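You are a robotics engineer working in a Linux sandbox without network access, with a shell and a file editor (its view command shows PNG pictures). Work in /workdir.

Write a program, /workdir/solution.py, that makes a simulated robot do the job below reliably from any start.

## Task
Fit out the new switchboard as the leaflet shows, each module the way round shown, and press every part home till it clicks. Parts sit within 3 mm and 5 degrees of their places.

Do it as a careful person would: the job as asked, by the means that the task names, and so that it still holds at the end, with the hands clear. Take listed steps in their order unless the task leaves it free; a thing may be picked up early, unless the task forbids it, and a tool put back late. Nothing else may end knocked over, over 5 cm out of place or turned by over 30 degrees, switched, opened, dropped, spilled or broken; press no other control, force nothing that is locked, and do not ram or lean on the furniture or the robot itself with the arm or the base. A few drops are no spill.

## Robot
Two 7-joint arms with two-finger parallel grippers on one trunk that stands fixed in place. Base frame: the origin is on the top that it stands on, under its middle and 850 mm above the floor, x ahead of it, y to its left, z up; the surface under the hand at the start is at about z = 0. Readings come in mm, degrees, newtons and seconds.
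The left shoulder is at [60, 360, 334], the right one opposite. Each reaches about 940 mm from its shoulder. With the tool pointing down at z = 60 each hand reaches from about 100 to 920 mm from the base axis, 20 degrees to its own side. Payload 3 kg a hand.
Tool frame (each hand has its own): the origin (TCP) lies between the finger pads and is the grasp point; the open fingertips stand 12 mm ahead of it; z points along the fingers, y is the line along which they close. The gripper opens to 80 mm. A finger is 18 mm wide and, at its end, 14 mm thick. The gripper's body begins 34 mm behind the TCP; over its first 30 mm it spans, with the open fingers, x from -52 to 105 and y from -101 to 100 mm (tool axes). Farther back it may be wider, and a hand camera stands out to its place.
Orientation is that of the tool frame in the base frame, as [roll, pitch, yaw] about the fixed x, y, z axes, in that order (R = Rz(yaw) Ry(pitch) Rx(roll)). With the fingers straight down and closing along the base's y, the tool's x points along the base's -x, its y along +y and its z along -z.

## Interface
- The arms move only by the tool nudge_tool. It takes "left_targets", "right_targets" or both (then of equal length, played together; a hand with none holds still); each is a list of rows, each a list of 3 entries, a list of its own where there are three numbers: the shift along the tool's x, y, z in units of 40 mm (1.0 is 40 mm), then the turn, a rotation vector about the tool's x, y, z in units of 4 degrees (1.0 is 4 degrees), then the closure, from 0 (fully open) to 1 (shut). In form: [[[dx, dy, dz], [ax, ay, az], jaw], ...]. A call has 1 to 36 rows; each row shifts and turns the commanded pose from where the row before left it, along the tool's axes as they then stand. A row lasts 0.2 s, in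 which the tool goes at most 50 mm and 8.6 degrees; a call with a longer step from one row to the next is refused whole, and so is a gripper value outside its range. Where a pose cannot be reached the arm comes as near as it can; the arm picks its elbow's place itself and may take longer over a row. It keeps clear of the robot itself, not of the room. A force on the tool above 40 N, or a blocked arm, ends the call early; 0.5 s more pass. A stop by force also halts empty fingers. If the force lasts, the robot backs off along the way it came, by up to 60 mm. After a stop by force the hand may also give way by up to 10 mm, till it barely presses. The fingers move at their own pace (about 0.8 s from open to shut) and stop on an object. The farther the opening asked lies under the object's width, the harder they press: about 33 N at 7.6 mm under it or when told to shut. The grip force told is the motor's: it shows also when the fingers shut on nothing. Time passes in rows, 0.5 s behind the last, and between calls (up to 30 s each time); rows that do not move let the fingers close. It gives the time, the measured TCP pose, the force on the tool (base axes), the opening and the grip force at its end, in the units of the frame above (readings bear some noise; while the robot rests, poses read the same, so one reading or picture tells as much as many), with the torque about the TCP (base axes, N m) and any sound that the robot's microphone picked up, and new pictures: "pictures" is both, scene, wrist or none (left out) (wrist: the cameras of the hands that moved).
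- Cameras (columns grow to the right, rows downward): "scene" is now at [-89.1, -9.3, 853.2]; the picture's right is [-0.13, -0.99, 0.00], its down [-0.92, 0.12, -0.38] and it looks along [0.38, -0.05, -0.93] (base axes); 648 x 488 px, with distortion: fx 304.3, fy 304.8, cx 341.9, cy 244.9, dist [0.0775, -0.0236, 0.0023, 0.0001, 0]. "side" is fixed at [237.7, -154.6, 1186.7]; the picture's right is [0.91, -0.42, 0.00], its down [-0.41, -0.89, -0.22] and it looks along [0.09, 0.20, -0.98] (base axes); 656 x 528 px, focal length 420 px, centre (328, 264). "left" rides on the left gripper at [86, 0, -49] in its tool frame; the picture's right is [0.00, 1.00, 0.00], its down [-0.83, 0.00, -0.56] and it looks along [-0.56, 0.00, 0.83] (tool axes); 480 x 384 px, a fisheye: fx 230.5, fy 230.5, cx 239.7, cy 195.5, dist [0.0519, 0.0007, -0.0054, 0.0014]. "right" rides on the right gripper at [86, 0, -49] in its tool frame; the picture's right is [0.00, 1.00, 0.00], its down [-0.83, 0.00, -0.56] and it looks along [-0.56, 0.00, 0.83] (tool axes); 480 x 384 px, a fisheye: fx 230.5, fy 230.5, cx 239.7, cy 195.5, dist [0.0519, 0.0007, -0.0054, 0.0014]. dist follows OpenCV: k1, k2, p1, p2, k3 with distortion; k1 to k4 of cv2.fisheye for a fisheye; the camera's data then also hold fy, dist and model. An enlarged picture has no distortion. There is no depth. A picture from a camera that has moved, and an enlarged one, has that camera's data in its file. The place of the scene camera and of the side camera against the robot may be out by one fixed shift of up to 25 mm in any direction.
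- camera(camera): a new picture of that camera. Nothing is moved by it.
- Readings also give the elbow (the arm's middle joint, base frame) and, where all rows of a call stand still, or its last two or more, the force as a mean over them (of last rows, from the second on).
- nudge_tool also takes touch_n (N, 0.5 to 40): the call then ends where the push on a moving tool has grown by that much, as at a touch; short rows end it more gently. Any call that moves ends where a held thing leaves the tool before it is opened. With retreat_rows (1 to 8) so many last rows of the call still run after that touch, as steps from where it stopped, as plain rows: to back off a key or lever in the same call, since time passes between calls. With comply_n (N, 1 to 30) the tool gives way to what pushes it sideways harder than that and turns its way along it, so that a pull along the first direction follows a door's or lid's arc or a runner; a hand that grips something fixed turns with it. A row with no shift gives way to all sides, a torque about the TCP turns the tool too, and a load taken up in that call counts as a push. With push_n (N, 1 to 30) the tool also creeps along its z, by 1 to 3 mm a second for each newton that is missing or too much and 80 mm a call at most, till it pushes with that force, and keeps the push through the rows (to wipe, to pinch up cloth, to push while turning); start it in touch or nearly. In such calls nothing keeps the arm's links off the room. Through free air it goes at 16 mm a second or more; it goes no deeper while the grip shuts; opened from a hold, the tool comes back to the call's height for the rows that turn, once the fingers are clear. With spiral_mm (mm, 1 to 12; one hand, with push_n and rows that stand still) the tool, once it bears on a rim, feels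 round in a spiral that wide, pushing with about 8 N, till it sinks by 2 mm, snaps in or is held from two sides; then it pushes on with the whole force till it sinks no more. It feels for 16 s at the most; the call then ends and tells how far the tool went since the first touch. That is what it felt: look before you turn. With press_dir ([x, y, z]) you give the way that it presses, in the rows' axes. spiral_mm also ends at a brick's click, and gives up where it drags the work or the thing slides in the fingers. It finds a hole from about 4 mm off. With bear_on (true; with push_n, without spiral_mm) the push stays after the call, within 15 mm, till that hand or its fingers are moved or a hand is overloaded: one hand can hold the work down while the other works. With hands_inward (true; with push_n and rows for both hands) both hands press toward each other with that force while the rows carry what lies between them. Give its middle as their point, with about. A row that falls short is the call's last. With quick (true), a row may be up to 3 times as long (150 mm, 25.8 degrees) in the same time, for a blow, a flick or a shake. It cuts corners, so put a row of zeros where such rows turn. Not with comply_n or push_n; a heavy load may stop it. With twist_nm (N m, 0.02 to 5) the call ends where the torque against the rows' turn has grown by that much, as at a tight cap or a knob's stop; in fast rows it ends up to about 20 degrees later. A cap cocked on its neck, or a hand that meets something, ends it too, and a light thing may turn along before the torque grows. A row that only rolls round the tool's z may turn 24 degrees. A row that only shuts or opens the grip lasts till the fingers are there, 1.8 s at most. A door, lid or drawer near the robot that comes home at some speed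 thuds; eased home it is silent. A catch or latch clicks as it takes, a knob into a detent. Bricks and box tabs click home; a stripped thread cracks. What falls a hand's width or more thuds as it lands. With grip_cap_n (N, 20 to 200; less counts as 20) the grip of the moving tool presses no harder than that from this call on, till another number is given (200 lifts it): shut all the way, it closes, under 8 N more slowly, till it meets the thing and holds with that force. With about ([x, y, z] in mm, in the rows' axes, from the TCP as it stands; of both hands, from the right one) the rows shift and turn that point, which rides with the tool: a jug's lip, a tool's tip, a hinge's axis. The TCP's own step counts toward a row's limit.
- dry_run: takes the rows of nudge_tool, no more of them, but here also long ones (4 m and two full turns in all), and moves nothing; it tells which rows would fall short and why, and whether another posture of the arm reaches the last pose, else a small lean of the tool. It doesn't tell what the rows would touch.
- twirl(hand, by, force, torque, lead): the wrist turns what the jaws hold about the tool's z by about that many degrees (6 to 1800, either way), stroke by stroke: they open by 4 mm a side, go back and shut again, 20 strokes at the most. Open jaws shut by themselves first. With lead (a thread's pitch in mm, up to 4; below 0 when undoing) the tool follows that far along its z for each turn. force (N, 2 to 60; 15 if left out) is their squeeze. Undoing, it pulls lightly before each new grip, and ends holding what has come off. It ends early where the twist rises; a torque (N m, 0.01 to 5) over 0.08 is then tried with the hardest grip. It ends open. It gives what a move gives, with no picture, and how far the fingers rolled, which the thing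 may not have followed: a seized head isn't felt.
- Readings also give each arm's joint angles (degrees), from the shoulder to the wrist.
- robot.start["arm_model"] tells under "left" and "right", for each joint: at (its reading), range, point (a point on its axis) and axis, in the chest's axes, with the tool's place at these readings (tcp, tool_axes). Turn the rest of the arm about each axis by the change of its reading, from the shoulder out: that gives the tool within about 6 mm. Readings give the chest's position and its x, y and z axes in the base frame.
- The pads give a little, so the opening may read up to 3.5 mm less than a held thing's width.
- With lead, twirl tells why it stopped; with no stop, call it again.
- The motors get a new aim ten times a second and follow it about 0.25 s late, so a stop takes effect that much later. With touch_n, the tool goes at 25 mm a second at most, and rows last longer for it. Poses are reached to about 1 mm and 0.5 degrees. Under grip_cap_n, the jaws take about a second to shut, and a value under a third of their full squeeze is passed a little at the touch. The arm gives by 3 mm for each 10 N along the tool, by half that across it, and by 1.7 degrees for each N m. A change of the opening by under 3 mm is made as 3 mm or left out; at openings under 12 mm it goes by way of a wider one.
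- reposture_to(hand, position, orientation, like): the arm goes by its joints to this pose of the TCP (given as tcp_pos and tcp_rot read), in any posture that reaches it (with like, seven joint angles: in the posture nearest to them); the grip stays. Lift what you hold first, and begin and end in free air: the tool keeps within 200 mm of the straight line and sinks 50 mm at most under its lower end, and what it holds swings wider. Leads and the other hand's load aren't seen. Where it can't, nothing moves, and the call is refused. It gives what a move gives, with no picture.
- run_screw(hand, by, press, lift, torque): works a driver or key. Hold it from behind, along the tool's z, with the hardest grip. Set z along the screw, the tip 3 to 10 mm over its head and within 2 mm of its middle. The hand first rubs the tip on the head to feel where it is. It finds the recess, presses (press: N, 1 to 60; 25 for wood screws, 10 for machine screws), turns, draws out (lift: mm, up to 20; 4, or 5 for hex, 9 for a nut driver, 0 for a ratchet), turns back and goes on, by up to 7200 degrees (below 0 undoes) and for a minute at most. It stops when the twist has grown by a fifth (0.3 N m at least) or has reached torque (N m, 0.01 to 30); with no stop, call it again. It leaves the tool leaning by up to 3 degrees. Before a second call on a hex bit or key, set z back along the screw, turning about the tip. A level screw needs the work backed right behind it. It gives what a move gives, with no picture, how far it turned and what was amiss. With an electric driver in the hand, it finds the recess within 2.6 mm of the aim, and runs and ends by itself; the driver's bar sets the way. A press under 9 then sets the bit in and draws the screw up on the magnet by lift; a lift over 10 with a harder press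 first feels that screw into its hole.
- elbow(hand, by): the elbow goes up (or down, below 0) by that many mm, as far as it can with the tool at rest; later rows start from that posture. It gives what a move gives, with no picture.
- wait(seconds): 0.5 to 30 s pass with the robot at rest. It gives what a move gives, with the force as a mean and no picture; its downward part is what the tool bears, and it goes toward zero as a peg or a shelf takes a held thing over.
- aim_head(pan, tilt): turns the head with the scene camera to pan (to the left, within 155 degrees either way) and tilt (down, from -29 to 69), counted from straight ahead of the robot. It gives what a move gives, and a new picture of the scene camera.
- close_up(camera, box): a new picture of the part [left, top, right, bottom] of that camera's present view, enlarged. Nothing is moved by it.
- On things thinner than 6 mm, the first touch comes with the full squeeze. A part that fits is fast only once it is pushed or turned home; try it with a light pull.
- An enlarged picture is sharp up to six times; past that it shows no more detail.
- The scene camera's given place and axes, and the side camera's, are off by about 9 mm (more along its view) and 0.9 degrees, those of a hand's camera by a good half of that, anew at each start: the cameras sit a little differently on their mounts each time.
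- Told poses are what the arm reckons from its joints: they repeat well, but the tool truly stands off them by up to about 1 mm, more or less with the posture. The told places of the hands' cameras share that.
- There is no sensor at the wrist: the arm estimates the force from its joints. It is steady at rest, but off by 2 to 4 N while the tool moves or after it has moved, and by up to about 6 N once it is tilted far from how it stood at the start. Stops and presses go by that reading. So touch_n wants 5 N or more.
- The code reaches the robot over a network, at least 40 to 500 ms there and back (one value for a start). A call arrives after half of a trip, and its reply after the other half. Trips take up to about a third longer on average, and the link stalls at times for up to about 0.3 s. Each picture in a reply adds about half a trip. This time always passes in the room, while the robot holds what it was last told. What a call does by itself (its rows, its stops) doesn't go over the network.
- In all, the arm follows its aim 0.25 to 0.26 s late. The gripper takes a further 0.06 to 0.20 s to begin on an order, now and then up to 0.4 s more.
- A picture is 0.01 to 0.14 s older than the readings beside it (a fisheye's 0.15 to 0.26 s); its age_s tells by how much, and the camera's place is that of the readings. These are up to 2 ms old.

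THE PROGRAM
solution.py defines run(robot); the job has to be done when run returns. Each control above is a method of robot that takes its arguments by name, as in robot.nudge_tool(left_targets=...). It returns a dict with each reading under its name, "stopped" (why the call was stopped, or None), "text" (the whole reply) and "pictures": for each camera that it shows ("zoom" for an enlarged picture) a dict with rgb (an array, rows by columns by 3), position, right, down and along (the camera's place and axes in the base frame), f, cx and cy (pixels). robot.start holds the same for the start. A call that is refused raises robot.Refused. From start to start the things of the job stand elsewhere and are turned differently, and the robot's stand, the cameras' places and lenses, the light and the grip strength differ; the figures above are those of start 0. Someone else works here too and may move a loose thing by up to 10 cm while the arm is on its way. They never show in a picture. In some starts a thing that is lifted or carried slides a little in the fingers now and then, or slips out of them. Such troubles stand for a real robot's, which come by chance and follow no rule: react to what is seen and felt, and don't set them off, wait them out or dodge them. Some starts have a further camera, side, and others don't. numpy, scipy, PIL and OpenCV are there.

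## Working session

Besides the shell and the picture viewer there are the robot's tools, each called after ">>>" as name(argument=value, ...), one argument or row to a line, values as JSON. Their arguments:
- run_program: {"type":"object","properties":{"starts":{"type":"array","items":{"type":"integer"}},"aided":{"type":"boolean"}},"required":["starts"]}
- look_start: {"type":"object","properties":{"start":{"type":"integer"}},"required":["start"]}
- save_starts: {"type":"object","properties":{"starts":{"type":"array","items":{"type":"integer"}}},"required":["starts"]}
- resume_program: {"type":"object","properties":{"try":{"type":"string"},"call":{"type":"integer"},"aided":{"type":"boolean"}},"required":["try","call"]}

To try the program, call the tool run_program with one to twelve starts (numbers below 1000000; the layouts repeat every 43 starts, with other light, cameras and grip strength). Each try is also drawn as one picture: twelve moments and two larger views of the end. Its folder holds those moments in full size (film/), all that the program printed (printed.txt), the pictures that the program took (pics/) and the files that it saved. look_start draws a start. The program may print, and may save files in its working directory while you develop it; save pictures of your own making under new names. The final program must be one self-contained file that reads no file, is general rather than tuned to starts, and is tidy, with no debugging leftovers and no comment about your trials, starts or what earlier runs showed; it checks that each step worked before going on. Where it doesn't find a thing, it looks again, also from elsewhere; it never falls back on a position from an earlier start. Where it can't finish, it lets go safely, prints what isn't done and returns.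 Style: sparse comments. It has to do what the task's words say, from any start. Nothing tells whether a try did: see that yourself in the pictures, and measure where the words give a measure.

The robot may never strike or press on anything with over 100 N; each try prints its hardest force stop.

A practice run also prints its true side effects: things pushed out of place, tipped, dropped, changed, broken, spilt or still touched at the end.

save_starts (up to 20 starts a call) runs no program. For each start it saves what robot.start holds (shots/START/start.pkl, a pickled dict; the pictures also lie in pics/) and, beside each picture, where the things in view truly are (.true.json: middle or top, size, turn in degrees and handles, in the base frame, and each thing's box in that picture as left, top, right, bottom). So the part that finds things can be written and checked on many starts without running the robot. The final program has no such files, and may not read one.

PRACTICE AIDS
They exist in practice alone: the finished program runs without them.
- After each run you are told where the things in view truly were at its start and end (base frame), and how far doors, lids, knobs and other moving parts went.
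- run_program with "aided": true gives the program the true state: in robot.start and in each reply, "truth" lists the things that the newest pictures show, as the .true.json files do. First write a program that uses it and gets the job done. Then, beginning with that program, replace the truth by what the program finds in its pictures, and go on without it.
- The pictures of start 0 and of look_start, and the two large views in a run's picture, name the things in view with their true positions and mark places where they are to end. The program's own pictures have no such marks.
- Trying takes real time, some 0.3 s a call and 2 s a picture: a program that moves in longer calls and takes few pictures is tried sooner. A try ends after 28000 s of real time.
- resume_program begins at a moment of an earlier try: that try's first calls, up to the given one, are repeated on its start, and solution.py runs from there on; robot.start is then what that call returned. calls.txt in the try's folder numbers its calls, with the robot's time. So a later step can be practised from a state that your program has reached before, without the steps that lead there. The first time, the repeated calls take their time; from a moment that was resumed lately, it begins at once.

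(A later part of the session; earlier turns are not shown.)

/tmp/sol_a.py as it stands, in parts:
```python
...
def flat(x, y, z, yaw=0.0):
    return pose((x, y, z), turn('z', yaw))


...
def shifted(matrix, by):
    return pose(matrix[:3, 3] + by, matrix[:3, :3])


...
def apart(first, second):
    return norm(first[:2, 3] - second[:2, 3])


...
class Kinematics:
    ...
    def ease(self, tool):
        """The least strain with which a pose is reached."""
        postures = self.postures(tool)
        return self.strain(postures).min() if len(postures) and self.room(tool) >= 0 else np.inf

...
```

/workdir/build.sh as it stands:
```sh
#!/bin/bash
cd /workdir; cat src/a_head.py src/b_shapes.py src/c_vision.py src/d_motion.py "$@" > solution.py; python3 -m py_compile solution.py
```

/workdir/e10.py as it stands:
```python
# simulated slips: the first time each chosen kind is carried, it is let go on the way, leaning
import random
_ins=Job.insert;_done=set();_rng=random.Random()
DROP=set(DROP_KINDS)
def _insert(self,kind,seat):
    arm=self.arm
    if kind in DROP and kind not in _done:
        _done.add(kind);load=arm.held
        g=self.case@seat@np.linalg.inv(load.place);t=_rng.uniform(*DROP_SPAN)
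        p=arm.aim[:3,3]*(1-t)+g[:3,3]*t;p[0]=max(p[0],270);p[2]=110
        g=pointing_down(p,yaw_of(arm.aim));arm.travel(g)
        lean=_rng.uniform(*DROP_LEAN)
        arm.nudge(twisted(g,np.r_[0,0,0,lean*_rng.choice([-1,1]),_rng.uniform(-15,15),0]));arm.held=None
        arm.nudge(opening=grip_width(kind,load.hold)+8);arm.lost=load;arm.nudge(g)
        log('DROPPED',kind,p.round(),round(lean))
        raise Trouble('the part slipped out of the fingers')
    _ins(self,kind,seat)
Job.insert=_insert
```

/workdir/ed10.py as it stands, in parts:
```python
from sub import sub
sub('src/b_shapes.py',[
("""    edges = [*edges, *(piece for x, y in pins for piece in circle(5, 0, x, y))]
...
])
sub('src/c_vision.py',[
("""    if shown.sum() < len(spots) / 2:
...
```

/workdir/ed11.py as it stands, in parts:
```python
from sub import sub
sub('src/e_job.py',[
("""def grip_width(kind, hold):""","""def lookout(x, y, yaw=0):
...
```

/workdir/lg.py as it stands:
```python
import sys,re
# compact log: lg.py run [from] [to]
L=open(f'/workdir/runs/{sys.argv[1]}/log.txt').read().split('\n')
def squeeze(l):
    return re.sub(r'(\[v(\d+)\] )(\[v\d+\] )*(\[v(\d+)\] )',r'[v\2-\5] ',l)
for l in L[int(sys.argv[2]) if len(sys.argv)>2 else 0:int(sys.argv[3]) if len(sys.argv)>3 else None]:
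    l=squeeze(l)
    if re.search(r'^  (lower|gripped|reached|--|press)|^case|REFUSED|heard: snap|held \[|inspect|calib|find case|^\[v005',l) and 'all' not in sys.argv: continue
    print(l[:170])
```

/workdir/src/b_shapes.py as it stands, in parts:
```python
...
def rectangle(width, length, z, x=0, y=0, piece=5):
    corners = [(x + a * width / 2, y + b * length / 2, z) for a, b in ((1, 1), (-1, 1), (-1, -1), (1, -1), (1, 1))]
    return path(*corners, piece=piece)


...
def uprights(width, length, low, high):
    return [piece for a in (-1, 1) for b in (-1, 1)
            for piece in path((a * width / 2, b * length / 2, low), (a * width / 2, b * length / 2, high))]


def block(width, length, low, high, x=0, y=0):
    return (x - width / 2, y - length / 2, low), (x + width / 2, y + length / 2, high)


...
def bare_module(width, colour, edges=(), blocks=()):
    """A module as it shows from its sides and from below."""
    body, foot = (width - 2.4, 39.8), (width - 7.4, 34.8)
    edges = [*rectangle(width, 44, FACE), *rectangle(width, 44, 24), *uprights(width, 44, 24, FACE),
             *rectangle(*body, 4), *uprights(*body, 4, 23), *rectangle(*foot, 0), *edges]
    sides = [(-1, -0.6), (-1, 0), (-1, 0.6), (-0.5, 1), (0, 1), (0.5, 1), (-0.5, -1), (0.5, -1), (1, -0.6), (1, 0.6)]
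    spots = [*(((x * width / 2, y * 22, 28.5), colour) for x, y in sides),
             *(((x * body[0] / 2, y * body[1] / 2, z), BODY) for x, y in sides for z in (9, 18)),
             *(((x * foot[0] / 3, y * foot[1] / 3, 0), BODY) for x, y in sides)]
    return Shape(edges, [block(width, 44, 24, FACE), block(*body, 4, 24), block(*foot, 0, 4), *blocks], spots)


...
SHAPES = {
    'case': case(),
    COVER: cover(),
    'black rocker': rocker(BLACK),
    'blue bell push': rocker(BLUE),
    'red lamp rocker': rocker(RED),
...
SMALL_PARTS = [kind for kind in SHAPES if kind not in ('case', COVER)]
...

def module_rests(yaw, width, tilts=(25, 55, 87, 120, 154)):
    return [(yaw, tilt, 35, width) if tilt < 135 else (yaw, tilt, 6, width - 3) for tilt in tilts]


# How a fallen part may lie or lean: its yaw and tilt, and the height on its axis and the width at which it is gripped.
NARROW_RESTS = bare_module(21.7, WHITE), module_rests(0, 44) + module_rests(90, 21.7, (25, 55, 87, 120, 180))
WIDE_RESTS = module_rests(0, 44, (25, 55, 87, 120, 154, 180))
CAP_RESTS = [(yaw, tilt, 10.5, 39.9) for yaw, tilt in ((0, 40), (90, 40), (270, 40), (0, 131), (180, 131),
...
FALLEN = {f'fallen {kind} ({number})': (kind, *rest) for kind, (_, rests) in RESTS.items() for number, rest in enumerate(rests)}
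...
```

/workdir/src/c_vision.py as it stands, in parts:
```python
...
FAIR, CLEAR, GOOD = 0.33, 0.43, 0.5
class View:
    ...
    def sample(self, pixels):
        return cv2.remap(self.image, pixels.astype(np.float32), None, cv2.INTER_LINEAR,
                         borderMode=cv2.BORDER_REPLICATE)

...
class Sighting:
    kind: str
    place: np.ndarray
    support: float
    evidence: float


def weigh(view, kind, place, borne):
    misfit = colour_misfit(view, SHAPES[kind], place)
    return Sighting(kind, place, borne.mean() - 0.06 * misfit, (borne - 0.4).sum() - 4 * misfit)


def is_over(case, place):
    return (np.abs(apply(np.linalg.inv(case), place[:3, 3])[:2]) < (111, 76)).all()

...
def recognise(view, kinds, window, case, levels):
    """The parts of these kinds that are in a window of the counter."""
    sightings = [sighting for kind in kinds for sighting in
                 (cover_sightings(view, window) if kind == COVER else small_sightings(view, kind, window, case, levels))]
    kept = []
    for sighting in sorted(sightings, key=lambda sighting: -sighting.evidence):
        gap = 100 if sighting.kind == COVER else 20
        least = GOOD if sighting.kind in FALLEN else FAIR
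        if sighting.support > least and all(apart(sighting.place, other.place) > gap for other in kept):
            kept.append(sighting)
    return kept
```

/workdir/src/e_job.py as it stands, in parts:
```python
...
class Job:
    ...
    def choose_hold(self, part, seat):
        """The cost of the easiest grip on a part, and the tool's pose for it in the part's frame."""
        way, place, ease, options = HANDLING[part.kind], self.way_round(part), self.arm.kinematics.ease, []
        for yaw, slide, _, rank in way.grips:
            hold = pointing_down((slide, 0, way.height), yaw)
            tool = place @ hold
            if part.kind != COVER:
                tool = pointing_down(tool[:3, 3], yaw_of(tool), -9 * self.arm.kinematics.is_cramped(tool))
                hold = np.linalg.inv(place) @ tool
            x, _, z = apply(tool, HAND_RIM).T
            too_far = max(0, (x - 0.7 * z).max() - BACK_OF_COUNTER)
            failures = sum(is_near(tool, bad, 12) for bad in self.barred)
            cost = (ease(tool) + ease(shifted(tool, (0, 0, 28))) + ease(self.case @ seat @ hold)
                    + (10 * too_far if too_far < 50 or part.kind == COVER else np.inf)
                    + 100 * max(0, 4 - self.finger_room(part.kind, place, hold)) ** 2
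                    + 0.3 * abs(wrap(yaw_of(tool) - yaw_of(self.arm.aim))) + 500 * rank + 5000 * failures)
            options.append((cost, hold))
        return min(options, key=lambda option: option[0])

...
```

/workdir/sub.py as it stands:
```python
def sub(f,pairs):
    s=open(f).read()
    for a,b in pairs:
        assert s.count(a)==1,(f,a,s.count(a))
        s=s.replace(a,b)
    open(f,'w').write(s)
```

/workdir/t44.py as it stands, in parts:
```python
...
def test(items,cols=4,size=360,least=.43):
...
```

View /workdir/v/a.png

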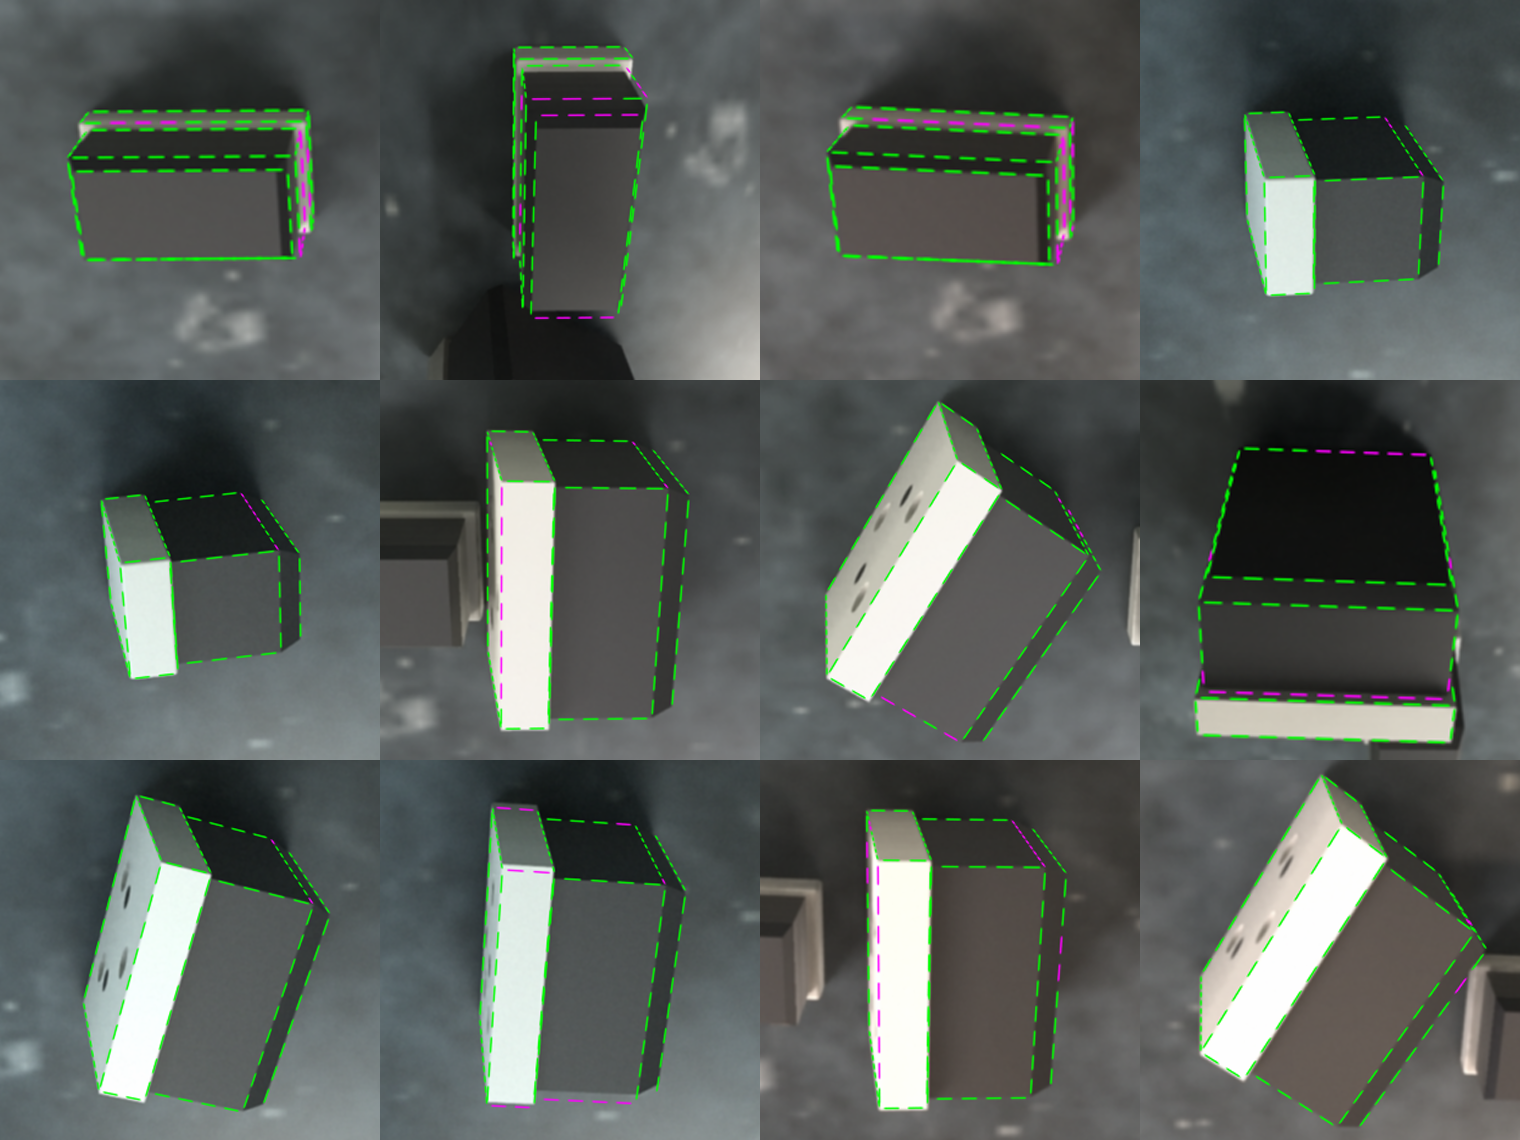

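```bash
cd /workdir && cat > ed12.py <<'EOF'
from sub import sub
sub('src/b_shapes.py',[
("""    body, foot = (width - 2.4, 39.8), (width - 7.4, 34.8)
""","""    body, foot = (width - 2.5, 39.8), (width - 5.5, 36.8)
"""),
("""             *rectangle(*body, 4), *uprights(*body, 4, 23), *rectangle(*foot, 0), *edges]
""","""             *rectangle(*body, 24), *rectangle(*body, 4.2), *uprights(*body, 4.2, 23), *rectangle(*foot, 0.2), *edges]
"""),
("""block(*body, 4, 24), block(*foot, 0, 4), *blocks], spots)""","""block(*body, 4.2, 24), block(*foot, 0.2, 4.2), *blocks], spots)"""),
("tilts=(25, 55, 87, 120, 154)","tilts=(25, 55, 85, 120, 154)"),
("module_rests(90, 21.7, (25, 55, 87, 120, 180))","module_rests(90, 21.7, (25, 55, 85, 120, 180))"),
("WIDE_RESTS = module_rests(0, 44, (25, 55, 87, 120, 154, 180))","WIDE_RESTS = module_rests(0, 44) + module_rests(90, 44, (85, 180))"),
])
sub('src/c_vision.py',[
("""        least = GOOD if sighting.kind in FALLEN else FAIR
        if sighting.support > least and all(apart(sighting.place, other.place) > gap for other in kept):
""","""        if sighting.is_likely and all(apart(sighting.place, other.place) > gap for other in kept):
"""),
("""    evidence: float

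""","""    evidence: float

    @property
    def is_likely(self):
        \"\"\"The many ways to lie make chance matches of a fallen part common, so more must speak for one.\"\"\"
        if self.kind in FALLEN:
            return self.support > GOOD and self.evidence > min(11, len(SHAPES[self.kind].edges) / 12)
        return self.support > FAIR

"""),
])
EOF
python3 ed12.py; cat > t49.py <<'EOF'
from t44 import *
far=flat(-500,0,0);K='blank module';W='white outlet'
test([('039_start6',15,(315,666,55),K,far,0),('039_start6',17,(400,666,55),K,far,0),('039_start9',15,(315,660,55),K,far,0),('039_start9',17,(400,660,55),K,far,0),
('039_start6',37,(428,894,42),K,far,0),('039_start9',37,(410,884,42),K,far,0),('039_start6',49,(336,237,42),K,far,0),('039_start6',53,(235,220,42),K,far,0),
('039_start6',67,(363,610,42),W,far,0),('039_start6',69,(375,686,42),W,far,0),('039_start6',72,(375,566,42),W,far,0),('039_start9',103,(358,600,42),W,far,0)])
EOF
python3 t49.py | cut -c1-120; python3 t44.py | cut -c1-120
```

```text
039_start6 15 [315 666  55] 13.8s
    fallen blank module (9) [360.17 651.19   0.09] 91 tilt 180 0.74 37 
039_start6 17 [400 666  55] 13.5s
    fallen blank module (9) [360.17 651.29   0.06] -89 tilt 180 0.68 30 
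039_start9 15 [315 660  55] 13.2s
    fallen blank module (9) [356.9  649.48   0.09] 88 tilt 180 0.68 31 
039_start9 17 [400 660  55] 13.6s
    fallen blank module (9) [356.91 649.5    0.01] 88 tilt 180 0.63 26 
039_start6 37 [428 894  42] 18.1s
039_start9 37 [410 884  42] 17.8s
039_start6 49 [336 237  42] 8.5s
    white outlet [309.4  238.11   4.  ] -92 tilt 0 0.87 44 
    orange cap [375.   235.58   4.  ] 89 tilt 0 0.71 35 
039_start6 53 [235 220  42] 10.7s
    black rocker [235.86 261.     0.  ] -93 tilt 0 0.58 13 
    blue bell push [237.62 220.92   4.  ] -92 tilt 0 0.52 8 
039_start6 67 [363 610  42] 13.5s
    fallen white outlet (5) [362.15 609.69   0.16] 88 tilt 83 0.79 42 
    fallen white outlet (5) [357.59 648.46   6.48] 180 tilt 77 0.53 13 
039_start6 69 [375 686  42] 16.9s
    fallen white outlet (5) [365.77 709.77   0.4 ] 57 tilt 83 0.74 42 
039_start6 72 [375 566  42] 12.0s
    fallen white outlet (5) [377.31 595.48   0.17] 88 tilt 83 0.76 36 
039_start9 103 [358 600  42] 13.5s
    fallen white outlet (5) [357.21 599.79   0.15] 88 tilt 83 0.65 28 
036_start8 46 [460  78  55] 13.4s
    fallen blue bell push (1) [430.83 124.62   1.55] 15 tilt 47 0.65 21 
036_start8 63 [460 178  55] 17.0s
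    fallen blue bell push (1) [430.64 123.87   1.47] 15 tilt 47 0.63 19 
    fallen blue bell push (2) [436.79 167.93   0.82] -1 tilt 85 0.51 13 
036_start8 45 [460 -22  55] 14.8s
036_start8 92 [ 250 -169   42] 7.3s
    fallen blue bell push (8) [ 298.16 -149.23   35.91] 8 tilt 118 0.58 17 THROUGH
    fallen blue bell push (4) [ 247.15 -170.81   38.01] -169 tilt 138 0.57 15 THROUGH
036_start8 94 [ 181 -115   42] 7.2s
036_start8 316 [ 181 -115   42] 8.0s
036_start8 18 [360 215  42] 11.3s
    fallen blue bell push (7) [360.48 214.92   4.13] -94 tilt 84 0.89 25 
    blank module [323.92 234.24   4.  ] 0 tilt 0 0.51 8 
034_start3 31 [390 730  60] 9.6s
    green cap [414.12 776.86   0.  ] 90 tilt 0 0.61 27 
    fallen blue bell push (2) [442.16 709.48   4.31] 82 tilt 87 0.66 21 
    fallen blue bell push (2) [337.81 753.55   4.08] 80 tilt 86 0.64 20 
034_start3 30 [364 610  42] 4.7s
    fallen fan regulator (4) [365.37 610.77   5.32] -152 tilt 153 0.54 15 
034_start3 31 [334 888  42] 5.5s
    fallen orange cap (4) [334.34 886.14   0.34] 98 tilt 130 0.63 19 
033_start1 27 [290 224  42] 12.7s
    fallen white outlet (2) [290.54 224.     4.33] -21 tilt 86 0.84 46 
027_start20 15 [183 100  42] 5.4s
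    fallen blue bell push (2) [179.59  99.96   0.71] 57 tilt 88 0.55 12 
```

```bash
cd /workdir && cat > ed13.py <<'EOF'
from sub import sub
sub('src/e_job.py',[
("""            cost = (ease(tool) + ease(shifted(tool, (0, 0, 28))) + ease(self.case @ seat @ hold)
""","""            cost = (ease(tool) + ease(shifted(tool, (0, 0, 28)))
                    + (0 if part.kind in FALLEN else ease(self.case @ seat @ hold))
"""),
])
EOF
python3 ed13.py; cat > p10.py <<'EOF'
import random
DROP_KINDS=random.sample([k for k in SMALL_PARTS],3);DROP_SPAN=(0.05,0.6);DROP_LEAN=(5,30)
EOF
./build.sh src/e_job.py dbg.py p10.py e10.py
```

```text
(no output)
```

>>> run_program(
  starts=[45,50,54,59,62,67],
)

```text
start 45: the program ran to its end; ended at 1738 s after 424 calls; force stops 0; side effects: none; picture: runs/040_start45/film.png
truly, at the start (base frame, mm): switchboard case middle [219.0, 32.0, 18.0], turned -115.0 degrees; black rocker middle [239.0, 385.0, 23.0], turned -90.0 degrees; black rocker middle [239.0, 465.0, 23.0], turned -90.0 degrees; blue bell push middle [239.0, 265.0, 23.0], turned -90.0 degrees; blank module middle [239.0, 345.0, 21.0], turned -90.0 degrees; fan regulator middle [313.0, 365.0, 25.0], turned -90.0 degrees; white outlet module middle [313.0, 285.0, 21.0], turned -90.0 degrees; black rocker middle [239.0, 305.0, 23.0], turned -90.0 degrees; red lamp rocker middle [239.0, 425.0, 23.0], turned -90.0 degrees; grey outlet module middle [313.0, 445.0, 21.0], turned -90.0 degrees; black fan knob middle [379.0, 365.0, 12.0], turned -90.0 degrees; green safety cap middle [379.0, 445.0, 17.0], turned -90.0 degrees; cover plate middle [250.0, -337.0, 20.0], turned -96.0 degrees; orange safety cap middle [379.0, 285.0, 17.0],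 turned -90.0 degrees; switchboard leaflet middle [545.0, -7.0, 133.0], turned -92.0 degrees; sink light switch middle [638.0, 400.0, 268.0], turned to -7.0 degrees (shut -7.0, open 7.0)
truly, at the end (base frame, mm): switchboard case middle [220.0, 32.0, 18.0], turned -115.0 degrees; black rocker middle [264.0, 49.0, 31.0], turned -115.0 degrees; black rocker middle [273.0, 70.0, 31.0], turned -115.0 degrees; blue bell push middle [118.0, 242.0, 11.0], turned -153.0 degrees; blank module middle [239.0, 345.0, 21.0], turned -90.0 degrees; fan regulator middle [333.0, 388.0, 25.0], turned -90.0 degrees; white outlet module middle [313.0, 285.0, 21.0], turned -90.0 degrees; black rocker middle [239.0, 305.0, 23.0], turned -90.0 degrees; red lamp rocker middle [239.0, 425.0, 23.0], turned -90.0 degrees; grey outlet module middle [313.0, 445.0, 21.0], turned -90.0 degrees; black fan knob middle [379.0, 365.0, 12.0], turned -90.0 degrees; green safety cap middle [379.0, 445.0, 17.0], turned -90.0 degrees; cover plate middle [250.0, -337.0, 20.0], turned -96.0 degrees; orange safety cap middle [379.0, 285.0, 17.0], turned -90.0 degrees; ceiling light switch middle [638.0, 424.0, 265.0], turned to 7.0 degrees (shut -7.0, open 7.0); kettle lid middle [479.0, -668.0, 185.0], turned to -0.0 degrees (shut 0.0, open 80.0)
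truly, parts that move: sink light switch turns from -7 (shut) to 7 (open) degrees: -7 at the start, -7 to -7 on the way, -7 at the end; ceiling light switch turns from -7 (shut) to 7 (open) degrees: 7 at the start, 7 to 7 on the way, 7 at the end; kettle lid turns from 0 (shut) to 80 (open) degrees: -0 at the start, -0 to -0 on the way, -0 at the end; right socket switch turns from -7 (shut) to 7 (open) degrees: -7 at the start, -7 to -7 on the way, -7 at the end; left socket switch turns from -7 (shut) to 7 (open) degrees: -7 at the start, -7 to -7 on the way, -7 at the end
install: the part slipped out of the fingers
install: the fingers met something beside the fallen blue bell push (0)
install: the fingers met something beside the fallen blue bell push (0)
install: the fingers met something beside the fallen blue bell push (0)
install: the fingers met something beside the fallen blue bell push (0)
install: the fingers met something beside the fallen blue bell push (0)
install: the fingers met something beside the fallen blue bell push (0)
Not fitted: blue bell push, blank module, fan regulator, white outlet, black rocker, red lamp rocker, grey outlet, cover plate, knob, green cap, orange cap

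start 50: the program ran to its end; ended at 1222 s after 570 calls; force stops 1, the hardest at 40 N; side effects: none; picture: runs/040_start50/film.png
truly, at the start (base frame, mm): switchboard case middle [226.0, -3.0, 18.0], turned 133.0 degrees; black rocker middle [239.0, 335.0, 23.0], turned -90.0 degrees; black rocker middle [239.0, 415.0, 23.0], turned -90.0 degrees; blue bell push middle [239.0, 215.0, 23.0], turned -90.0 degrees; blank module middle [239.0, 295.0, 21.0], turned -90.0 degrees; fan regulator middle [313.0, 315.0, 25.0], turned -90.0 degrees; white outlet module middle [313.0, 235.0, 21.0], turned -90.0 degrees; black rocker middle [239.0, 255.0, 23.0], turned -90.0 degrees; red lamp rocker middle [239.0, 375.0, 23.0], turned -90.0 degrees; grey outlet module middle [313.0, 395.0, 21.0], turned -90.0 degrees; black fan knob middle [379.0, 315.0, 12.0], turned -90.0 degrees; green safety cap middle [379.0, 395.0, 17.0], turned -90.0 degrees; cover plate middle [284.0, -330.0, 20.0], turned -93.0 degrees; orange safety cap middle [379.0, 235.0, 17.0], turned -90.0 degrees; ceiling light switch middle [638.0, 374.0, 265.0], turned to 7.0 degrees (shut -7.0, open 7.0); sink light switch middle [638.0, 350.0, 268.0], turned to -7.0 degrees (shut -7.0, open 7.0)
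truly, at the end (base frame, mm): switchboard case middle [226.0, -4.0, 18.0], turned 133.0 degrees; black rocker middle [257.0, 9.0, 31.0], turned 133.0 degrees; black rocker middle [225.0, -51.0, 31.0], turned 133.0 degrees; blue bell push middle [210.0, -34.0, 31.0], turned 132.0 degrees; blank module middle [195.0, -17.0, 29.0], turned 132.0 degrees; fan regulator middle [172.0, 8.0, 33.0], turned 133.0 degrees; white outlet module middle [280.0, -15.0, 29.0], turned 133.0 degrees; black rocker middle [240.0, -67.0, 32.0], turned 133.0 degrees; red lamp rocker middle [370.0, 299.0, 15.0], turned 134.0 degrees; grey outlet module middle [313.0, 395.0, 21.0], turned -90.0 degrees; black fan knob middle [381.0, 339.0, 12.0], turned -134.0 degrees; green safety cap middle [379.0, 395.0, 17.0], turned -90.0 degrees; cover plate middle [284.0, -330.0, 20.0], turned -93.0 degrees; orange safety cap middle [379.0, 233.0, 17.0], turned -92.0 degrees; ceiling light switch middle [638.0, 374.0, 265.0], turned to 7.0 degrees (shut -7.0, open 7.0); sink light switch middle [638.0, 350.0, 268.0], turned to -7.0 degrees (shut -7.0, open 7.0)
truly, parts that move: ceiling light switch turns from -7 (shut) to 7 (open) degrees: 7 at the start, 7 to 7 on the way, 7 at the end; sink light switch turns from -7 (shut) to 7 (open) degrees: -7 at the start, -7 to -7 on the way, -7 at the end; right socket switch turns from -7 (shut) to 7 (open) degrees: -7 at the start, -7 to -7 on the way, -7 at the end; left socket switch turns from -7 (shut) to 7 (open) degrees: -7 at the start, -7 to -7 on the way, -7 at the end; kettle lid turns from 0 (shut) to 80 (open) degrees: -0 at the start, -0 to -0 on the way, -0 at the end
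install: the fingers met something beside the fan regulator
install: the part slipped out of the fingers
install: the fingers met something beside the fallen red lamp rocker (2)
install: the fingers met something beside the fallen red lamp rocker (2)
install: the fingers met something beside the fallen red lamp rocker (2)
install: the fingers met something beside the fallen red lamp rocker (2)
install: the fingers met something beside the fallen red lamp rocker (2)
install: the fingers met something beside the fallen red lamp rocker (2)
Not fitted: red lamp rocker, grey outlet, cover plate, knob, green cap, orange cap

start 54: the program ran to its end; ended at 2100 s after 1005 calls; force stops 0; side effects: none; picture: runs/040_start54/film.png
truly, at the start (base frame, mm): switchboard case middle [213.0, -80.0, 18.0], turned -27.0 degrees; black rocker middle [236.0, 330.0, 23.0], turned -93.0 degrees; black rocker middle [240.0, 410.0, 23.0], turned -93.0 degrees; blue bell push middle [229.0, 210.0, 23.0], turned -93.0 degrees; blank module middle [233.0, 290.0, 21.0], turned -93.0 degrees; fan regulator middle [302.0, 318.0, 25.0], turned 90.0 degrees; white outlet module middle [304.0, 226.0, 21.0], turned -93.0 degrees; black rocker middle [231.0, 250.0, 23.0], turned -93.0 degrees; red lamp rocker middle [238.0, 370.0, 23.0], turned -93.0 degrees; grey outlet module middle [313.0, 386.0, 21.0], turned -93.0 degrees; black fan knob middle [374.0, 302.0, 12.0], turned -93.0 degrees; green safety cap middle [379.0, 382.0, 17.0], turned -93.0 degrees; cover plate middle [250.0, -392.0, 20.0], turned -90.0 degrees; orange safety cap middle [370.0, 222.0, 17.0], turned -93.0 degrees; switchboard leaflet middle [525.0, -83.0, 133.0], turned -87.0 degrees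; sink light switch middle [638.0, 350.0, 268.0], turned to -7.0 degrees (shut -7.0, open 7.0)
truly, at the end (base frame, mm): switchboard case middle [214.0, -81.0, 18.0], turned -27.0 degrees; black rocker middle [198.0, -37.0, 32.0], turned -27.0 degrees; black rocker middle [179.0, -26.0, 31.0], turned -27.0 degrees; blue bell push middle [218.0, -47.0, 31.0], turned -27.0 degrees; blank module middle [238.0, -58.0, 29.0], turned -27.0 degrees; fan regulator middle [269.0, -73.0, 33.0], turned -27.0 degrees; white outlet module middle [159.0, -89.0, 29.0], turned -27.0 degrees; black rocker middle [189.0, -104.0, 31.0], turned -27.0 degrees; red lamp rocker middle [209.0, -114.0, 31.0], turned -27.0 degrees; grey outlet module middle [240.0, -130.0, 29.0], turned -27.0 degrees; black fan knob middle [308.0, 204.0, 16.0], turned 20.0 degrees; green safety cap middle [390.0, 377.0, 17.0], turned -96.0 degrees; cover plate middle [214.0, -81.0, 40.0], turned -27.0 degrees; orange safety cap middle [374.0, 218.0, 17.0], turned -96.0 degrees; kettle lid middle [462.0, -741.0, 185.0], turned to -0.0 degrees (shut 0.0, open 80.0); ceiling light switch middle [638.0, 374.0, 265.0], turned to 7.0 degrees (shut -7.0, open 7.0)
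truly, parts that move: sink light switch turns from -7 (shut) to 7 (open) degrees: -7 at the start, -7 to -7 on the way, -7 at the end; right socket switch turns from -7 (shut) to 7 (open) degrees: -7 at the start, -7 to -7 on the way, -7 at the end; left socket switch turns from -7 (shut) to 7 (open) degrees: -7 at the start, -7 to -7 on the way, -7 at the end; kettle lid turns from 0 (shut) to 80 (open) degrees: -0 at the start, -0 to -0 on the way, -0 at the end; ceiling light switch turns from -7 (shut) to 7 (open) degrees: 7 at the start, 7 to 7 on the way, 7 at the end
install: the part slipped out of the fingers
install: the part slipped out of the fingers
install: the part slipped out of the fingers
install: the fallen knob (0) is not between the fingers
install: the fallen knob (0) is not between the fingers
install: the fallen knob (0) is not between the fingers
install: the fallen knob (0) is not between the fingers
install: the fallen knob (0) is not between the fingers
install: the fallen knob (0) is not between the fingers
Not fitted: knob, green cap, orange cap

start 59: the program ran to its end; ended at 2192 s after 434 calls; force stops 0; side effects: none; picture: runs/040_start59/film.png
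truly, at the start (base frame, mm): switchboard case middle [235.0, 20.0, 18.0], turned 119.0 degrees; black rocker middle [237.0, 376.0, 23.0], turned -87.0 degrees; black rocker middle [234.0, 456.0, 23.0], turned -87.0 degrees; blue bell push middle [242.0, 256.0, 23.0], turned -87.0 degrees; blank module middle [239.0, 336.0, 21.0], turned -87.0 degrees; fan regulator middle [326.0, 348.0, 25.0], turned 5.0 degrees; white outlet module middle [315.0, 280.0, 21.0], turned -87.0 degrees; black rocker middle [241.0, 296.0, 23.0], turned -87.0 degrees; red lamp rocker middle [235.0, 416.0, 23.0], turned -87.0 degrees; grey outlet module middle [308.0, 439.0, 21.0], turned -87.0 degrees; black fan knob middle [378.0, 362.0, 12.0], turned -87.0 degrees; green safety cap middle [374.0, 442.0, 17.0], turned -87.0 degrees; cover plate middle [349.0, -352.0, 20.0], turned -100.0 degrees; orange safety cap middle [381.0, 283.0, 17.0], turned -87.0 degrees; ceiling light switch middle [638.0, 424.0, 265.0], turned to 7.0 degrees (shut -7.0, open 7.0); sink light switch middle [638.0, 400.0, 268.0], turned to -7.0 degrees (shut -7.0, open 7.0)
truly, at the end (base frame, mm): switchboard case middle [235.0, 19.0, 18.0], turned 119.0 degrees; black rocker middle [224.0, -26.0, 31.0], turned 120.0 degrees; black rocker middle [235.0, -46.0, 31.0], turned 120.0 degrees; blue bell push middle [49.0, 101.0, 11.0], turned 135.0 degrees; blank module middle [239.0, 336.0, 21.0], turned -87.0 degrees; fan regulator middle [326.0, 348.0, 25.0], turned 5.0 degrees; white outlet module middle [315.0, 280.0, 21.0], turned -87.0 degrees; black rocker middle [241.0, 296.0, 23.0], turned -87.0 degrees; red lamp rocker middle [235.0, 416.0, 23.0], turned -87.0 degrees; grey outlet module middle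 [308.0, 439.0, 21.0], turned -87.0 degrees; black fan knob middle [378.0, 362.0, 12.0], turned -87.0 degrees; green safety cap middle [374.0, 442.0, 17.0], turned -87.0 degrees; cover plate middle [349.0, -352.0, 20.0], turned -100.0 degrees; orange safety cap middle [381.0, 283.0, 17.0], turned -87.0 degrees; kettle lid middle [445.0, -704.0, 185.0], turned to -0.0 degrees (shut 0.0, open 80.0); ceiling light switch middle [638.0, 424.0, 265.0], turned to 7.0 degrees (shut -7.0, open 7.0)
truly, parts that move: ceiling light switch turns from -7 (shut) to 7 (open) degrees: 7 at the start, 7 to 7 on the way, 7 at the end; sink light switch turns from -7 (shut) to 7 (open) degrees: -7 at the start, -7 to -7 on the way, -7 at the end; right socket switch turns from -7 (shut) to 7 (open) degrees: -7 at the start, -7 to -7 on the way, -7 at the end; kettle lid turns from 0 (shut) to 80 (open) degrees: -0 at the start, -0 to -0 on the way, -0 at the end; left socket switch turns from -7 (shut) to 7 (open) degrees: -7 at the start, -7 to -7 on the way, -7 at the end
install: the part slipped out of the fingers
install: no blue bell push is to be seen within reach
install: no blue bell push is to be seen within reach
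install: the fingers met something beside the fallen blue bell push (2)
install: no blue bell push is to be seen within reach
install: no blue bell push is to be seen within reach
install: no blue bell push is to be seen within reach
Not fitted: blue bell push, blank module, fan regulator, white outlet, black rocker, red lamp rocker, grey outlet, cover plate, knob, green cap, orange cap

start 62: the program ran to its end; ended at 2282 s after 1002 calls; force stops 3, the hardest at 46 N; side effects: none; picture: runs/040_start62/film.png
truly, at the start (base frame, mm): switchboard case middle [251.0, 46.0, 18.0], turned 170.0 degrees; black rocker middle [239.0, 385.0, 23.0], turned -90.0 degrees; black rocker middle [239.0, 465.0, 23.0], turned -90.0 degrees; blue bell push middle [239.0, 265.0, 23.0], turned -90.0 degrees; blank module middle [239.0, 345.0, 21.0], turned -90.0 degrees; fan regulator middle [313.0, 365.0, 25.0], turned -90.0 degrees; white outlet module middle [313.0, 285.0, 21.0], turned -90.0 degrees; black rocker middle [239.0, 305.0, 23.0], turned -90.0 degrees; red lamp rocker middle [239.0, 425.0, 23.0], turned -90.0 degrees; grey outlet module middle [313.0, 445.0, 21.0], turned -90.0 degrees; black fan knob middle [379.0, 365.0, 12.0], turned -90.0 degrees; green safety cap middle [379.0, 445.0, 17.0], turned -90.0 degrees; cover plate middle [263.0, -269.0, 20.0], turned -80.0 degrees; orange safety cap middle [379.0, 285.0, 17.0], turned -90.0 degrees; ceiling light switch middle [638.0, 424.0, 265.0], turned to 7.0 degrees (shut -7.0, open 7.0); sink light switch middle [638.0, 400.0, 268.0], turned to -7.0 degrees (shut -7.0, open 7.0)
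truly, at the end (base frame, mm): switchboard case middle [251.0, 42.0, 18.0], turned 169.0 degrees; black rocker middle [278.0, 4.0, 31.0], turned 169.0 degrees; black rocker middle [300.0, 0.0, 31.0], turned 169.0 degrees; blue bell push middle [256.0, 8.0, 31.0], turned 169.0 degrees; blank module middle [234.0, 13.0, 29.0], turned 169.0 degrees; fan regulator middle [201.0, 19.0, 33.0], turned 170.0 degrees; white outlet module middle [302.0, 65.0, 29.0], turned 169.0 degrees; black rocker middle [268.0, 71.0, 31.0], turned 169.0 degrees; red lamp rocker middle [246.0, 75.0, 31.0], turned 169.0 degrees; grey outlet module middle [213.0, 82.0, 29.0], turned 169.0 degrees; black fan knob middle [201.0, 19.0, 53.0], turned 169.0 degrees; green safety cap middle [302.0, 65.0, 50.0], turned 169.0 degrees; cover plate middle [251.0, 42.0, 40.0], turned 169.0 degrees; orange safety cap middle [213.0, 82.0, 50.0], turned 169.0 degrees; kettle lid middle [451.0, -699.0, 185.0], turned to -0.0 degrees (shut 0.0, open 80.0); ceiling light switch middle [638.0, 424.0, 265.0], turned to 7.0 degrees (shut -7.0, open 7.0)
truly, parts that move: ceiling light switch turns from -7 (shut) to 7 (open) degrees: 7 at the start, 7 to 7 on the way, 7 at the end; sink light switch turns from -7 (shut) to 7 (open) degrees: -7 at the start, -7 to -7 on the way, -7 at the end; kettle lid turns from 0 (shut) to 80 (open) degrees: -0 at the start, -0 to -0 on the way, -0 at the end; right socket switch turns from -7 (shut) to 7 (open) degrees: -7 at the start, -7 to -7 on the way, -7 at the end
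install: the part slipped out of the fingers
install: the part slipped out of the fingers
install: the part slipped out of the fingers
install: the orange cap does not go in
Every part has clicked home.

start 67: the program ran to its end; ended at 620 s after 292 calls; force stops 0; side effects: none; picture: runs/040_start67/film.png
truly, at the start (base frame, mm): switchboard case middle [259.0, -47.0, 18.0], turned -23.0 degrees; black rocker middle [239.0, 335.0, 23.0], turned -90.0 degrees; black rocker middle [239.0, 415.0, 23.0], turned -90.0 degrees; blue bell push middle [239.0, 215.0, 23.0], turned -90.0 degrees; blank module middle [239.0, 295.0, 21.0], turned -90.0 degrees; fan regulator middle [308.0, 331.0, 25.0], turned 159.0 degrees; white outlet module middle [315.0, 210.0, 21.0], turned 170.0 degrees; black rocker middle [239.0, 255.0, 23.0], turned -90.0 degrees; red lamp rocker middle [239.0, 375.0, 23.0], turned -90.0 degrees; grey outlet module middle [313.0, 395.0, 21.0], turned -90.0 degrees; black fan knob middle [379.0, 315.0, 12.0], turned -90.0 degrees; green safety cap middle [379.0, 395.0, 17.0], turned -90.0 degrees; cover plate middle [280.0, -403.0, 20.0], turned -101.0 degrees; orange safety cap middle [379.0, 235.0, 17.0], turned -90.0 degrees; sink light switch middle [638.0, 350.0, 268.0], turned to -7.0 degrees (shut -7.0, open 7.0); ceiling light switch middle [638.0, 374.0, 265.0], turned to 7.0 degrees (shut -7.0, open 7.0)
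truly, at the end (base frame, mm): switchboard case middle [259.0, -47.0, 18.0], turned -23.0 degrees; black rocker middle [239.0, 335.0, 23.0], turned -90.0 degrees; black rocker middle [239.0, 415.0, 23.0], turned -90.0 degrees; blue bell push middle [238.0, 215.0, 23.0], turned -91.0 degrees; blank module middle [239.0, 295.0, 21.0], turned -90.0 degrees; fan regulator middle [308.0, 331.0, 25.0], turned 159.0 degrees; white outlet module middle [316.0, 210.0, 21.0], turned 171.0 degrees; black rocker middle [225.0, 195.0, 23.0], turned -92.0 degrees; red lamp rocker middle [239.0, 375.0, 23.0], turned -90.0 degrees; grey outlet module middle [313.0, 395.0, 21.0], turned -90.0 degrees; black fan knob middle [379.0, 315.0, 12.0], turned -90.0 degrees; green safety cap middle [379.0, 395.0, 17.0], turned -90.0 degrees; cover plate middle [280.0, -403.0, 20.0], turned -101.0 degrees; orange safety cap middle [379.0, 235.0, 17.0], turned -90.0 degrees; ceiling light switch middle [638.0, 374.0, 265.0], turned to 7.0 degrees (shut -7.0, open 7.0); kettle lid middle [447.0, -786.0, 185.0], turned to -0.0 degrees (shut 0.0, open 80.0)
truly, parts that move: sink light switch turns from -7 (shut) to 7 (open) degrees: -7 at the start, -7 to -7 on the way, -7 at the end; ceiling light switch turns from -7 (shut) to 7 (open) degrees: 7 at the start, 7 to 7 on the way, 7 at the end; right socket switch turns from -7 (shut) to 7 (open) degrees: -7 at the start, -7 to -7 on the way, -7 at the end; left socket switch turns from -7 (shut) to 7 (open) degrees: -7 at the start, -7 to -7 on the way, -7 at the end; kettle lid turns from 0 (shut) to 80 (open) degrees: -0 at the start, -0 to -0 on the way, -0 at the end
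install: the part slipped out of the fingers
install: the fingers met something beside the fallen black rocker (9)
install: the fingers met something beside the fallen black rocker (9)
install: the fingers met something beside the fallen black rocker (9)
install: the fingers met something beside the fallen black rocker (9)
install: the fingers met something beside the fallen black rocker (9)
install: the fingers met something beside the fallen black rocker (9)
Not fitted: black rocker, black rocker, blue bell push, blank module, fan regulator, white outlet, black rocker, red lamp rocker, grey outlet, cover plate, knob, green cap, orange cap
```

```bash
cd /workdir; for s in 45 50 54 59 67; do echo "#### $s"; python3 lg.py 040_start$s 0 999 all | cut -c1-150 | awk '/DROPPED/{n++; buf=""} {buf=buf"\n"$0} END{print buf}' | grep -v "^case\|^  --\|REFUSED" | head -22; done
```

```text
#### 45

DROPPED blue bell push [270. 203. 110.] 19
PRINT install: the part slipped out of the fingers
[v015-025] close fallen blue bell push (5) [477.85 159.7    2.66] -97.7 sup 0.66 ev 12 cost inf hold 0
[v026-036] close fallen blue bell push (2) [445.12 141.81   8.19] -3.3 sup 0.56 ev 16 cost 157823 hold 179
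close fallen blue bell push (0) [472.97 118.13   0.31] -2.6 sup 0.69 ev 16 cost 142793 hold 180
[v037] close fallen blue bell push (0) [471.09 117.44   0.24] -2.4 sup 0.74 ev 13 cost 101762 hold -180
[v038]   lower end [ 0.1   0.01 39.69] [-0.6 -1.6  2. ]
PRINT install: the fingers met something beside the fallen blue bell push (0)
[v039] close fallen blue bell push (0) [471.85 117.59   4.33] -2.5 sup 0.71 ev 12 cost 110012 hold -180
[v040]   lower end [-0.3  -0.47 36.32] [ 0.1 -1.1  3.1]
PRINT install: the fingers met something beside the fallen blue bell push (0)
[v041] close fallen blue bell push (5) [481.24  82.13  -1.38] -13.3 sup 0.59 ev 11 cost 38327 hold 180
[v042] close fallen blue bell push (0) [471.56 120.07   1.14] -4.0 sup 0.69 ev 13 cost 115411 hold 179
close fallen blue bell push (5) [523.9   72.16   1.52] -97.8 sup 0.71 ev 11 cost inf hold 1
[v043] close fallen blue bell push (5) [515.08 115.3   -2.56] 81.6 sup 0.72 ev 13 cost inf hold 1
close fallen blue bell push (0) [471.78 118.57   4.33] -2.7 sup 0.69 ev 11 cost 121538 hold 180
[v044]   lower end [ 0.15 -0.6  36.72] [-0.3 -2.   1.8]
PRINT install: the fingers met something beside the fallen blue bell push (0)
[v045] close fallen blue bell push (0) [471.63 116.47   0.8 ] -1.8 sup 0.71 ev 12 cost 119114 hold -179
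[v046]   lower end [ 0.05  0.09 40.16] [-1.5 -0.7  1.1]
PRINT install: the fingers met something beside the fallen blue bell push (0)
#### 50

DROPPED red lamp rocker [270. 203. 110.] 7
PRINT install: the part slipped out of the fingers
[v032-041] close fallen red lamp rocker (2) [368.16 297.58   2.02] 135.8 sup 0.69 ev 27 cost 24770 hold 0
[v042]   lower end [ 0.17  0.24 11.15] [ 0.7 -1.1  0.8]
PRINT install: the fingers met something beside the fallen red lamp rocker (2)
[v043] close fallen red lamp rocker (2) [369.64 299.14   4.02] 134.7 sup 0.63 ev 23 cost 27442 hold 180
[v044]   lower end [0.17 0.05 8.82] [-2.2  3.2 24.9]
PRINT install: the fingers met something beside the fallen red lamp rocker (2)
[v045] close fallen red lamp rocker (2) [368.31 297.27   1.99] 135.7 sup 0.68 ev 26 cost 29681 hold 0
[v046]   lower end [ 0.23  0.16 17.15] [-0.7 -0.4  1.6]
PRINT install: the fingers met something beside the fallen red lamp rocker (2)
[v047] close fallen red lamp rocker (2) [370.1  296.33   1.85] 134.2 sup 0.67 ev 25 cost 33514 hold -180
[v048]   lower end [-0.06  0.04 11.53] [-0.4  0.7  4.7]
PRINT install: the fingers met something beside the fallen red lamp rocker (2)
[v049] close fallen red lamp rocker (2) [370.27 296.25   1.78] 134.4 sup 0.68 ev 26 cost 37282 hold 0
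[v050]   lower end [ 0.68 -0.29 11.69] [ 0.3  0.8 -0.7]
PRINT install: the fingers met something beside the fallen red lamp rocker (2)
[v051] close fallen red lamp rocker (2) [370.01 296.39   1.87] 134.3 sup 0.66 ev 24 cost 38045 hold -180
[v052]   lower end [ 0.06 -0.25 11.17] [-0.9  0.9  0.9]
PRINT install: the fingers met something beside the fallen red lamp rocker (2)
PRINT Not fitted: red lamp rocker, grey outlet, cover plate, knob, green cap, orange cap
#### 54

DROPPED knob [346. 201. 110.] 23
PRINT install: the part slipped out of the fingers
[v073-082] close fallen knob (0) [446.35  58.42   4.11] 176.3 sup 0.64 ev 7 cost 90094 hold 0
[v083] close fallen knob (0) [439.08  75.5    4.16] -1.8 sup 0.66 ev 8 cost 35869 hold -180
[v084-104] close fallen knob (0) [305.77 453.28   4.29] 87.0 sup 0.66 ev 11 cost 102 hold 0
[v105]   lower end [ 0.24 -0.1  -0.14] [-1.5  1.3  2.6]
  gripped 0.0 22.2
PRINT install: the fallen knob (0) is not between the fingers
[v106] close fallen knob (0) [291.93 454.77   4.21] 86.8 sup 0.70 ev 12 cost 199 hold 0
[v107]   lower end [0.   0.43 0.15] [-1.7  4.2  1.8]
  gripped 0.0 23.3
PRINT install: the fallen knob (0) is not between the fingers
[v108] close fallen knob (0) [291.68 455.18   4.14] 86.8 sup 0.68 ev 11 cost 1085 hold 180
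[v109]   lower end [-0.29 -0.09 -0.26] [-1.2  1.5  1. ]
  gripped 0.0 23.0
PRINT install: the fallen knob (0) is not between the fingers
[v110] close fallen knob (0) [289.71 455.1    4.11] 86.7 sup 0.69 ev 12 cost 5196 hold 0
[v111]   lower end [0.1  0.1  0.17] [-1.4  0.6  2.5]
  gripped 0.0 22.4
PRINT install: the fallen knob (0) is not between the fingers
[v112] close fallen knob (0) [287.58 454.28   0.07] 86.6 sup 0.67 ev 11 cost 6079 hold 180
#### 59

DROPPED blue bell push [270. 203. 110.] 8
PRINT install: the part slipped out of the fingers
[v015-025] close fallen blue bell push (0) [462.71 100.5    0.71] -1.8 sup 0.65 ev 12 cost 1331 hold -179
[v026-037] close fallen blue bell push (2) [459.05  58.73   4.46] 171.9 sup 0.50 ev 13 cost 152623 hold 0
[v038] close fallen blue bell push (7) [460.65  79.39   5.02] 173.6 sup 0.54 ev 20 cost 169 hold 0
[v039] close fallen blue bell push (7) [462.06  91.75   5.45] 172.5 sup 0.62 ev 19 cost 171 hold 0
close fallen blue bell push (5) [468.22  67.93   2.34] 83.1 sup 0.64 ev 13 cost inf hold 0
[v040] close fallen blue bell push (9) [467.32  76.76  10.4 ] 81.5 sup 0.55 ev 19 cost inf hold -2
[v041-058] PRINT install: no blue bell push is to be seen within reach
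[v059-078] close fallen blue bell push (0) [468.21 169.82   5.11] -3.9 sup 0.68 ev 13 cost 13527 hold 179
[v079] close fallen blue bell push (9) [503.13 155.03   6.07] -99.6 sup 0.57 ev 12 cost inf hold 0
[v080-126] PRINT install: no blue bell push is to be seen within reach
[v127] close fallen blue bell push (7) [481.26  88.51   3.93] -7.9 sup 0.57 ev 16 cost inf hold 0
[v128] close fallen blue bell push (2) [464.58 201.63   1.19] 171.7 sup 0.63 ev 21 cost 308 hold 0
[v129] close fallen blue bell push (2) [462.98 203.16   1.09] 173.1 sup 0.57 ev 15 cost 100703 hold 0
[v130]   lower end [-0.36 -0.39 11.26] [-2.9 -0.1  3.2]
PRINT install: the fingers met something beside the fallen blue bell push (2)
[v131] close fallen blue bell push (2) [475.91 194.94   1.49] -8.6 sup 0.65 ev 24 cost inf hold 0
close fallen blue bell push (5) [471.71 174.57  -1.31] 82.5 sup 0.63 ev 12 cost inf hold 0
close fallen blue bell push (2) [474.   219.76   0.54] 172.0 sup 0.50 ev 12 cost 114071 hold 0
[v132] close fallen blue bell push (2) [519.69 191.98   1.08] 170.3 sup 0.61 ev 16 cost inf hold 0
#### 67

DROPPED black rocker [270. 189. 110.] 9
PRINT install: the part slipped out of the fingers
[v009-018] close fallen black rocker (9) [217.96 196.07   4.06] 177.7 sup 0.64 ev 27 cost 28955 hold -180
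[v019]   lower end [ 0.08  0.02 20.83] [1.  0.7 2.5]
PRINT install: the fingers met something beside the fallen black rocker (9)
[v020] close fallen black rocker (9) [221.48 195.75   8.12] -1.9 sup 0.78 ev 40 cost 28980 hold -180
[v021]   lower end [ 0.1   0.08 17.02] [2.  1.3 1.2]
PRINT install: the fingers met something beside the fallen black rocker (9)
[v022] close fallen black rocker (9) [221.31 195.09   8.07] -1.3 sup 0.71 ev 27 cost 35712 hold 0
[v023]   lower end [ 0.39 -0.12 17.05] [2.6 0.2 1.8]
PRINT install: the fingers met something beside the fallen black rocker (9)
[v024] close fallen black rocker (9) [227.16 195.52   4.62] -0.6 sup 0.58 ev 17 cost 35251 hold -180
[v025]   lower end [ 0.13 -0.06 20.29] [1.8 0.9 1.6]
PRINT install: the fingers met something beside the fallen black rocker (9)
[v026] close fallen black rocker (9) [221.26 194.96   8.08] -1.1 sup 0.72 ev 29 cost 40773 hold 0
[v027]   lower end [ 0.29 -0.09 17.27] [1.3 1.5 2.6]
PRINT install: the fingers met something beside the fallen black rocker (9)
[v028] close fallen black rocker (9) [220.89 196.23   8.17] -1.3 sup 0.71 ev 28 cost 40398 hold 180
[v029]   lower end [ 0.32  0.07 16.89] [ 0.6 -0.9  2.5]
PRINT install: the fingers met something beside the fallen black rocker (9)
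PRINT Not fitted: black rocker, black rocker, blue bell push, blank module, fan regulator, white outlet, black rocker, red lamp rocker, grey outlet, c
```

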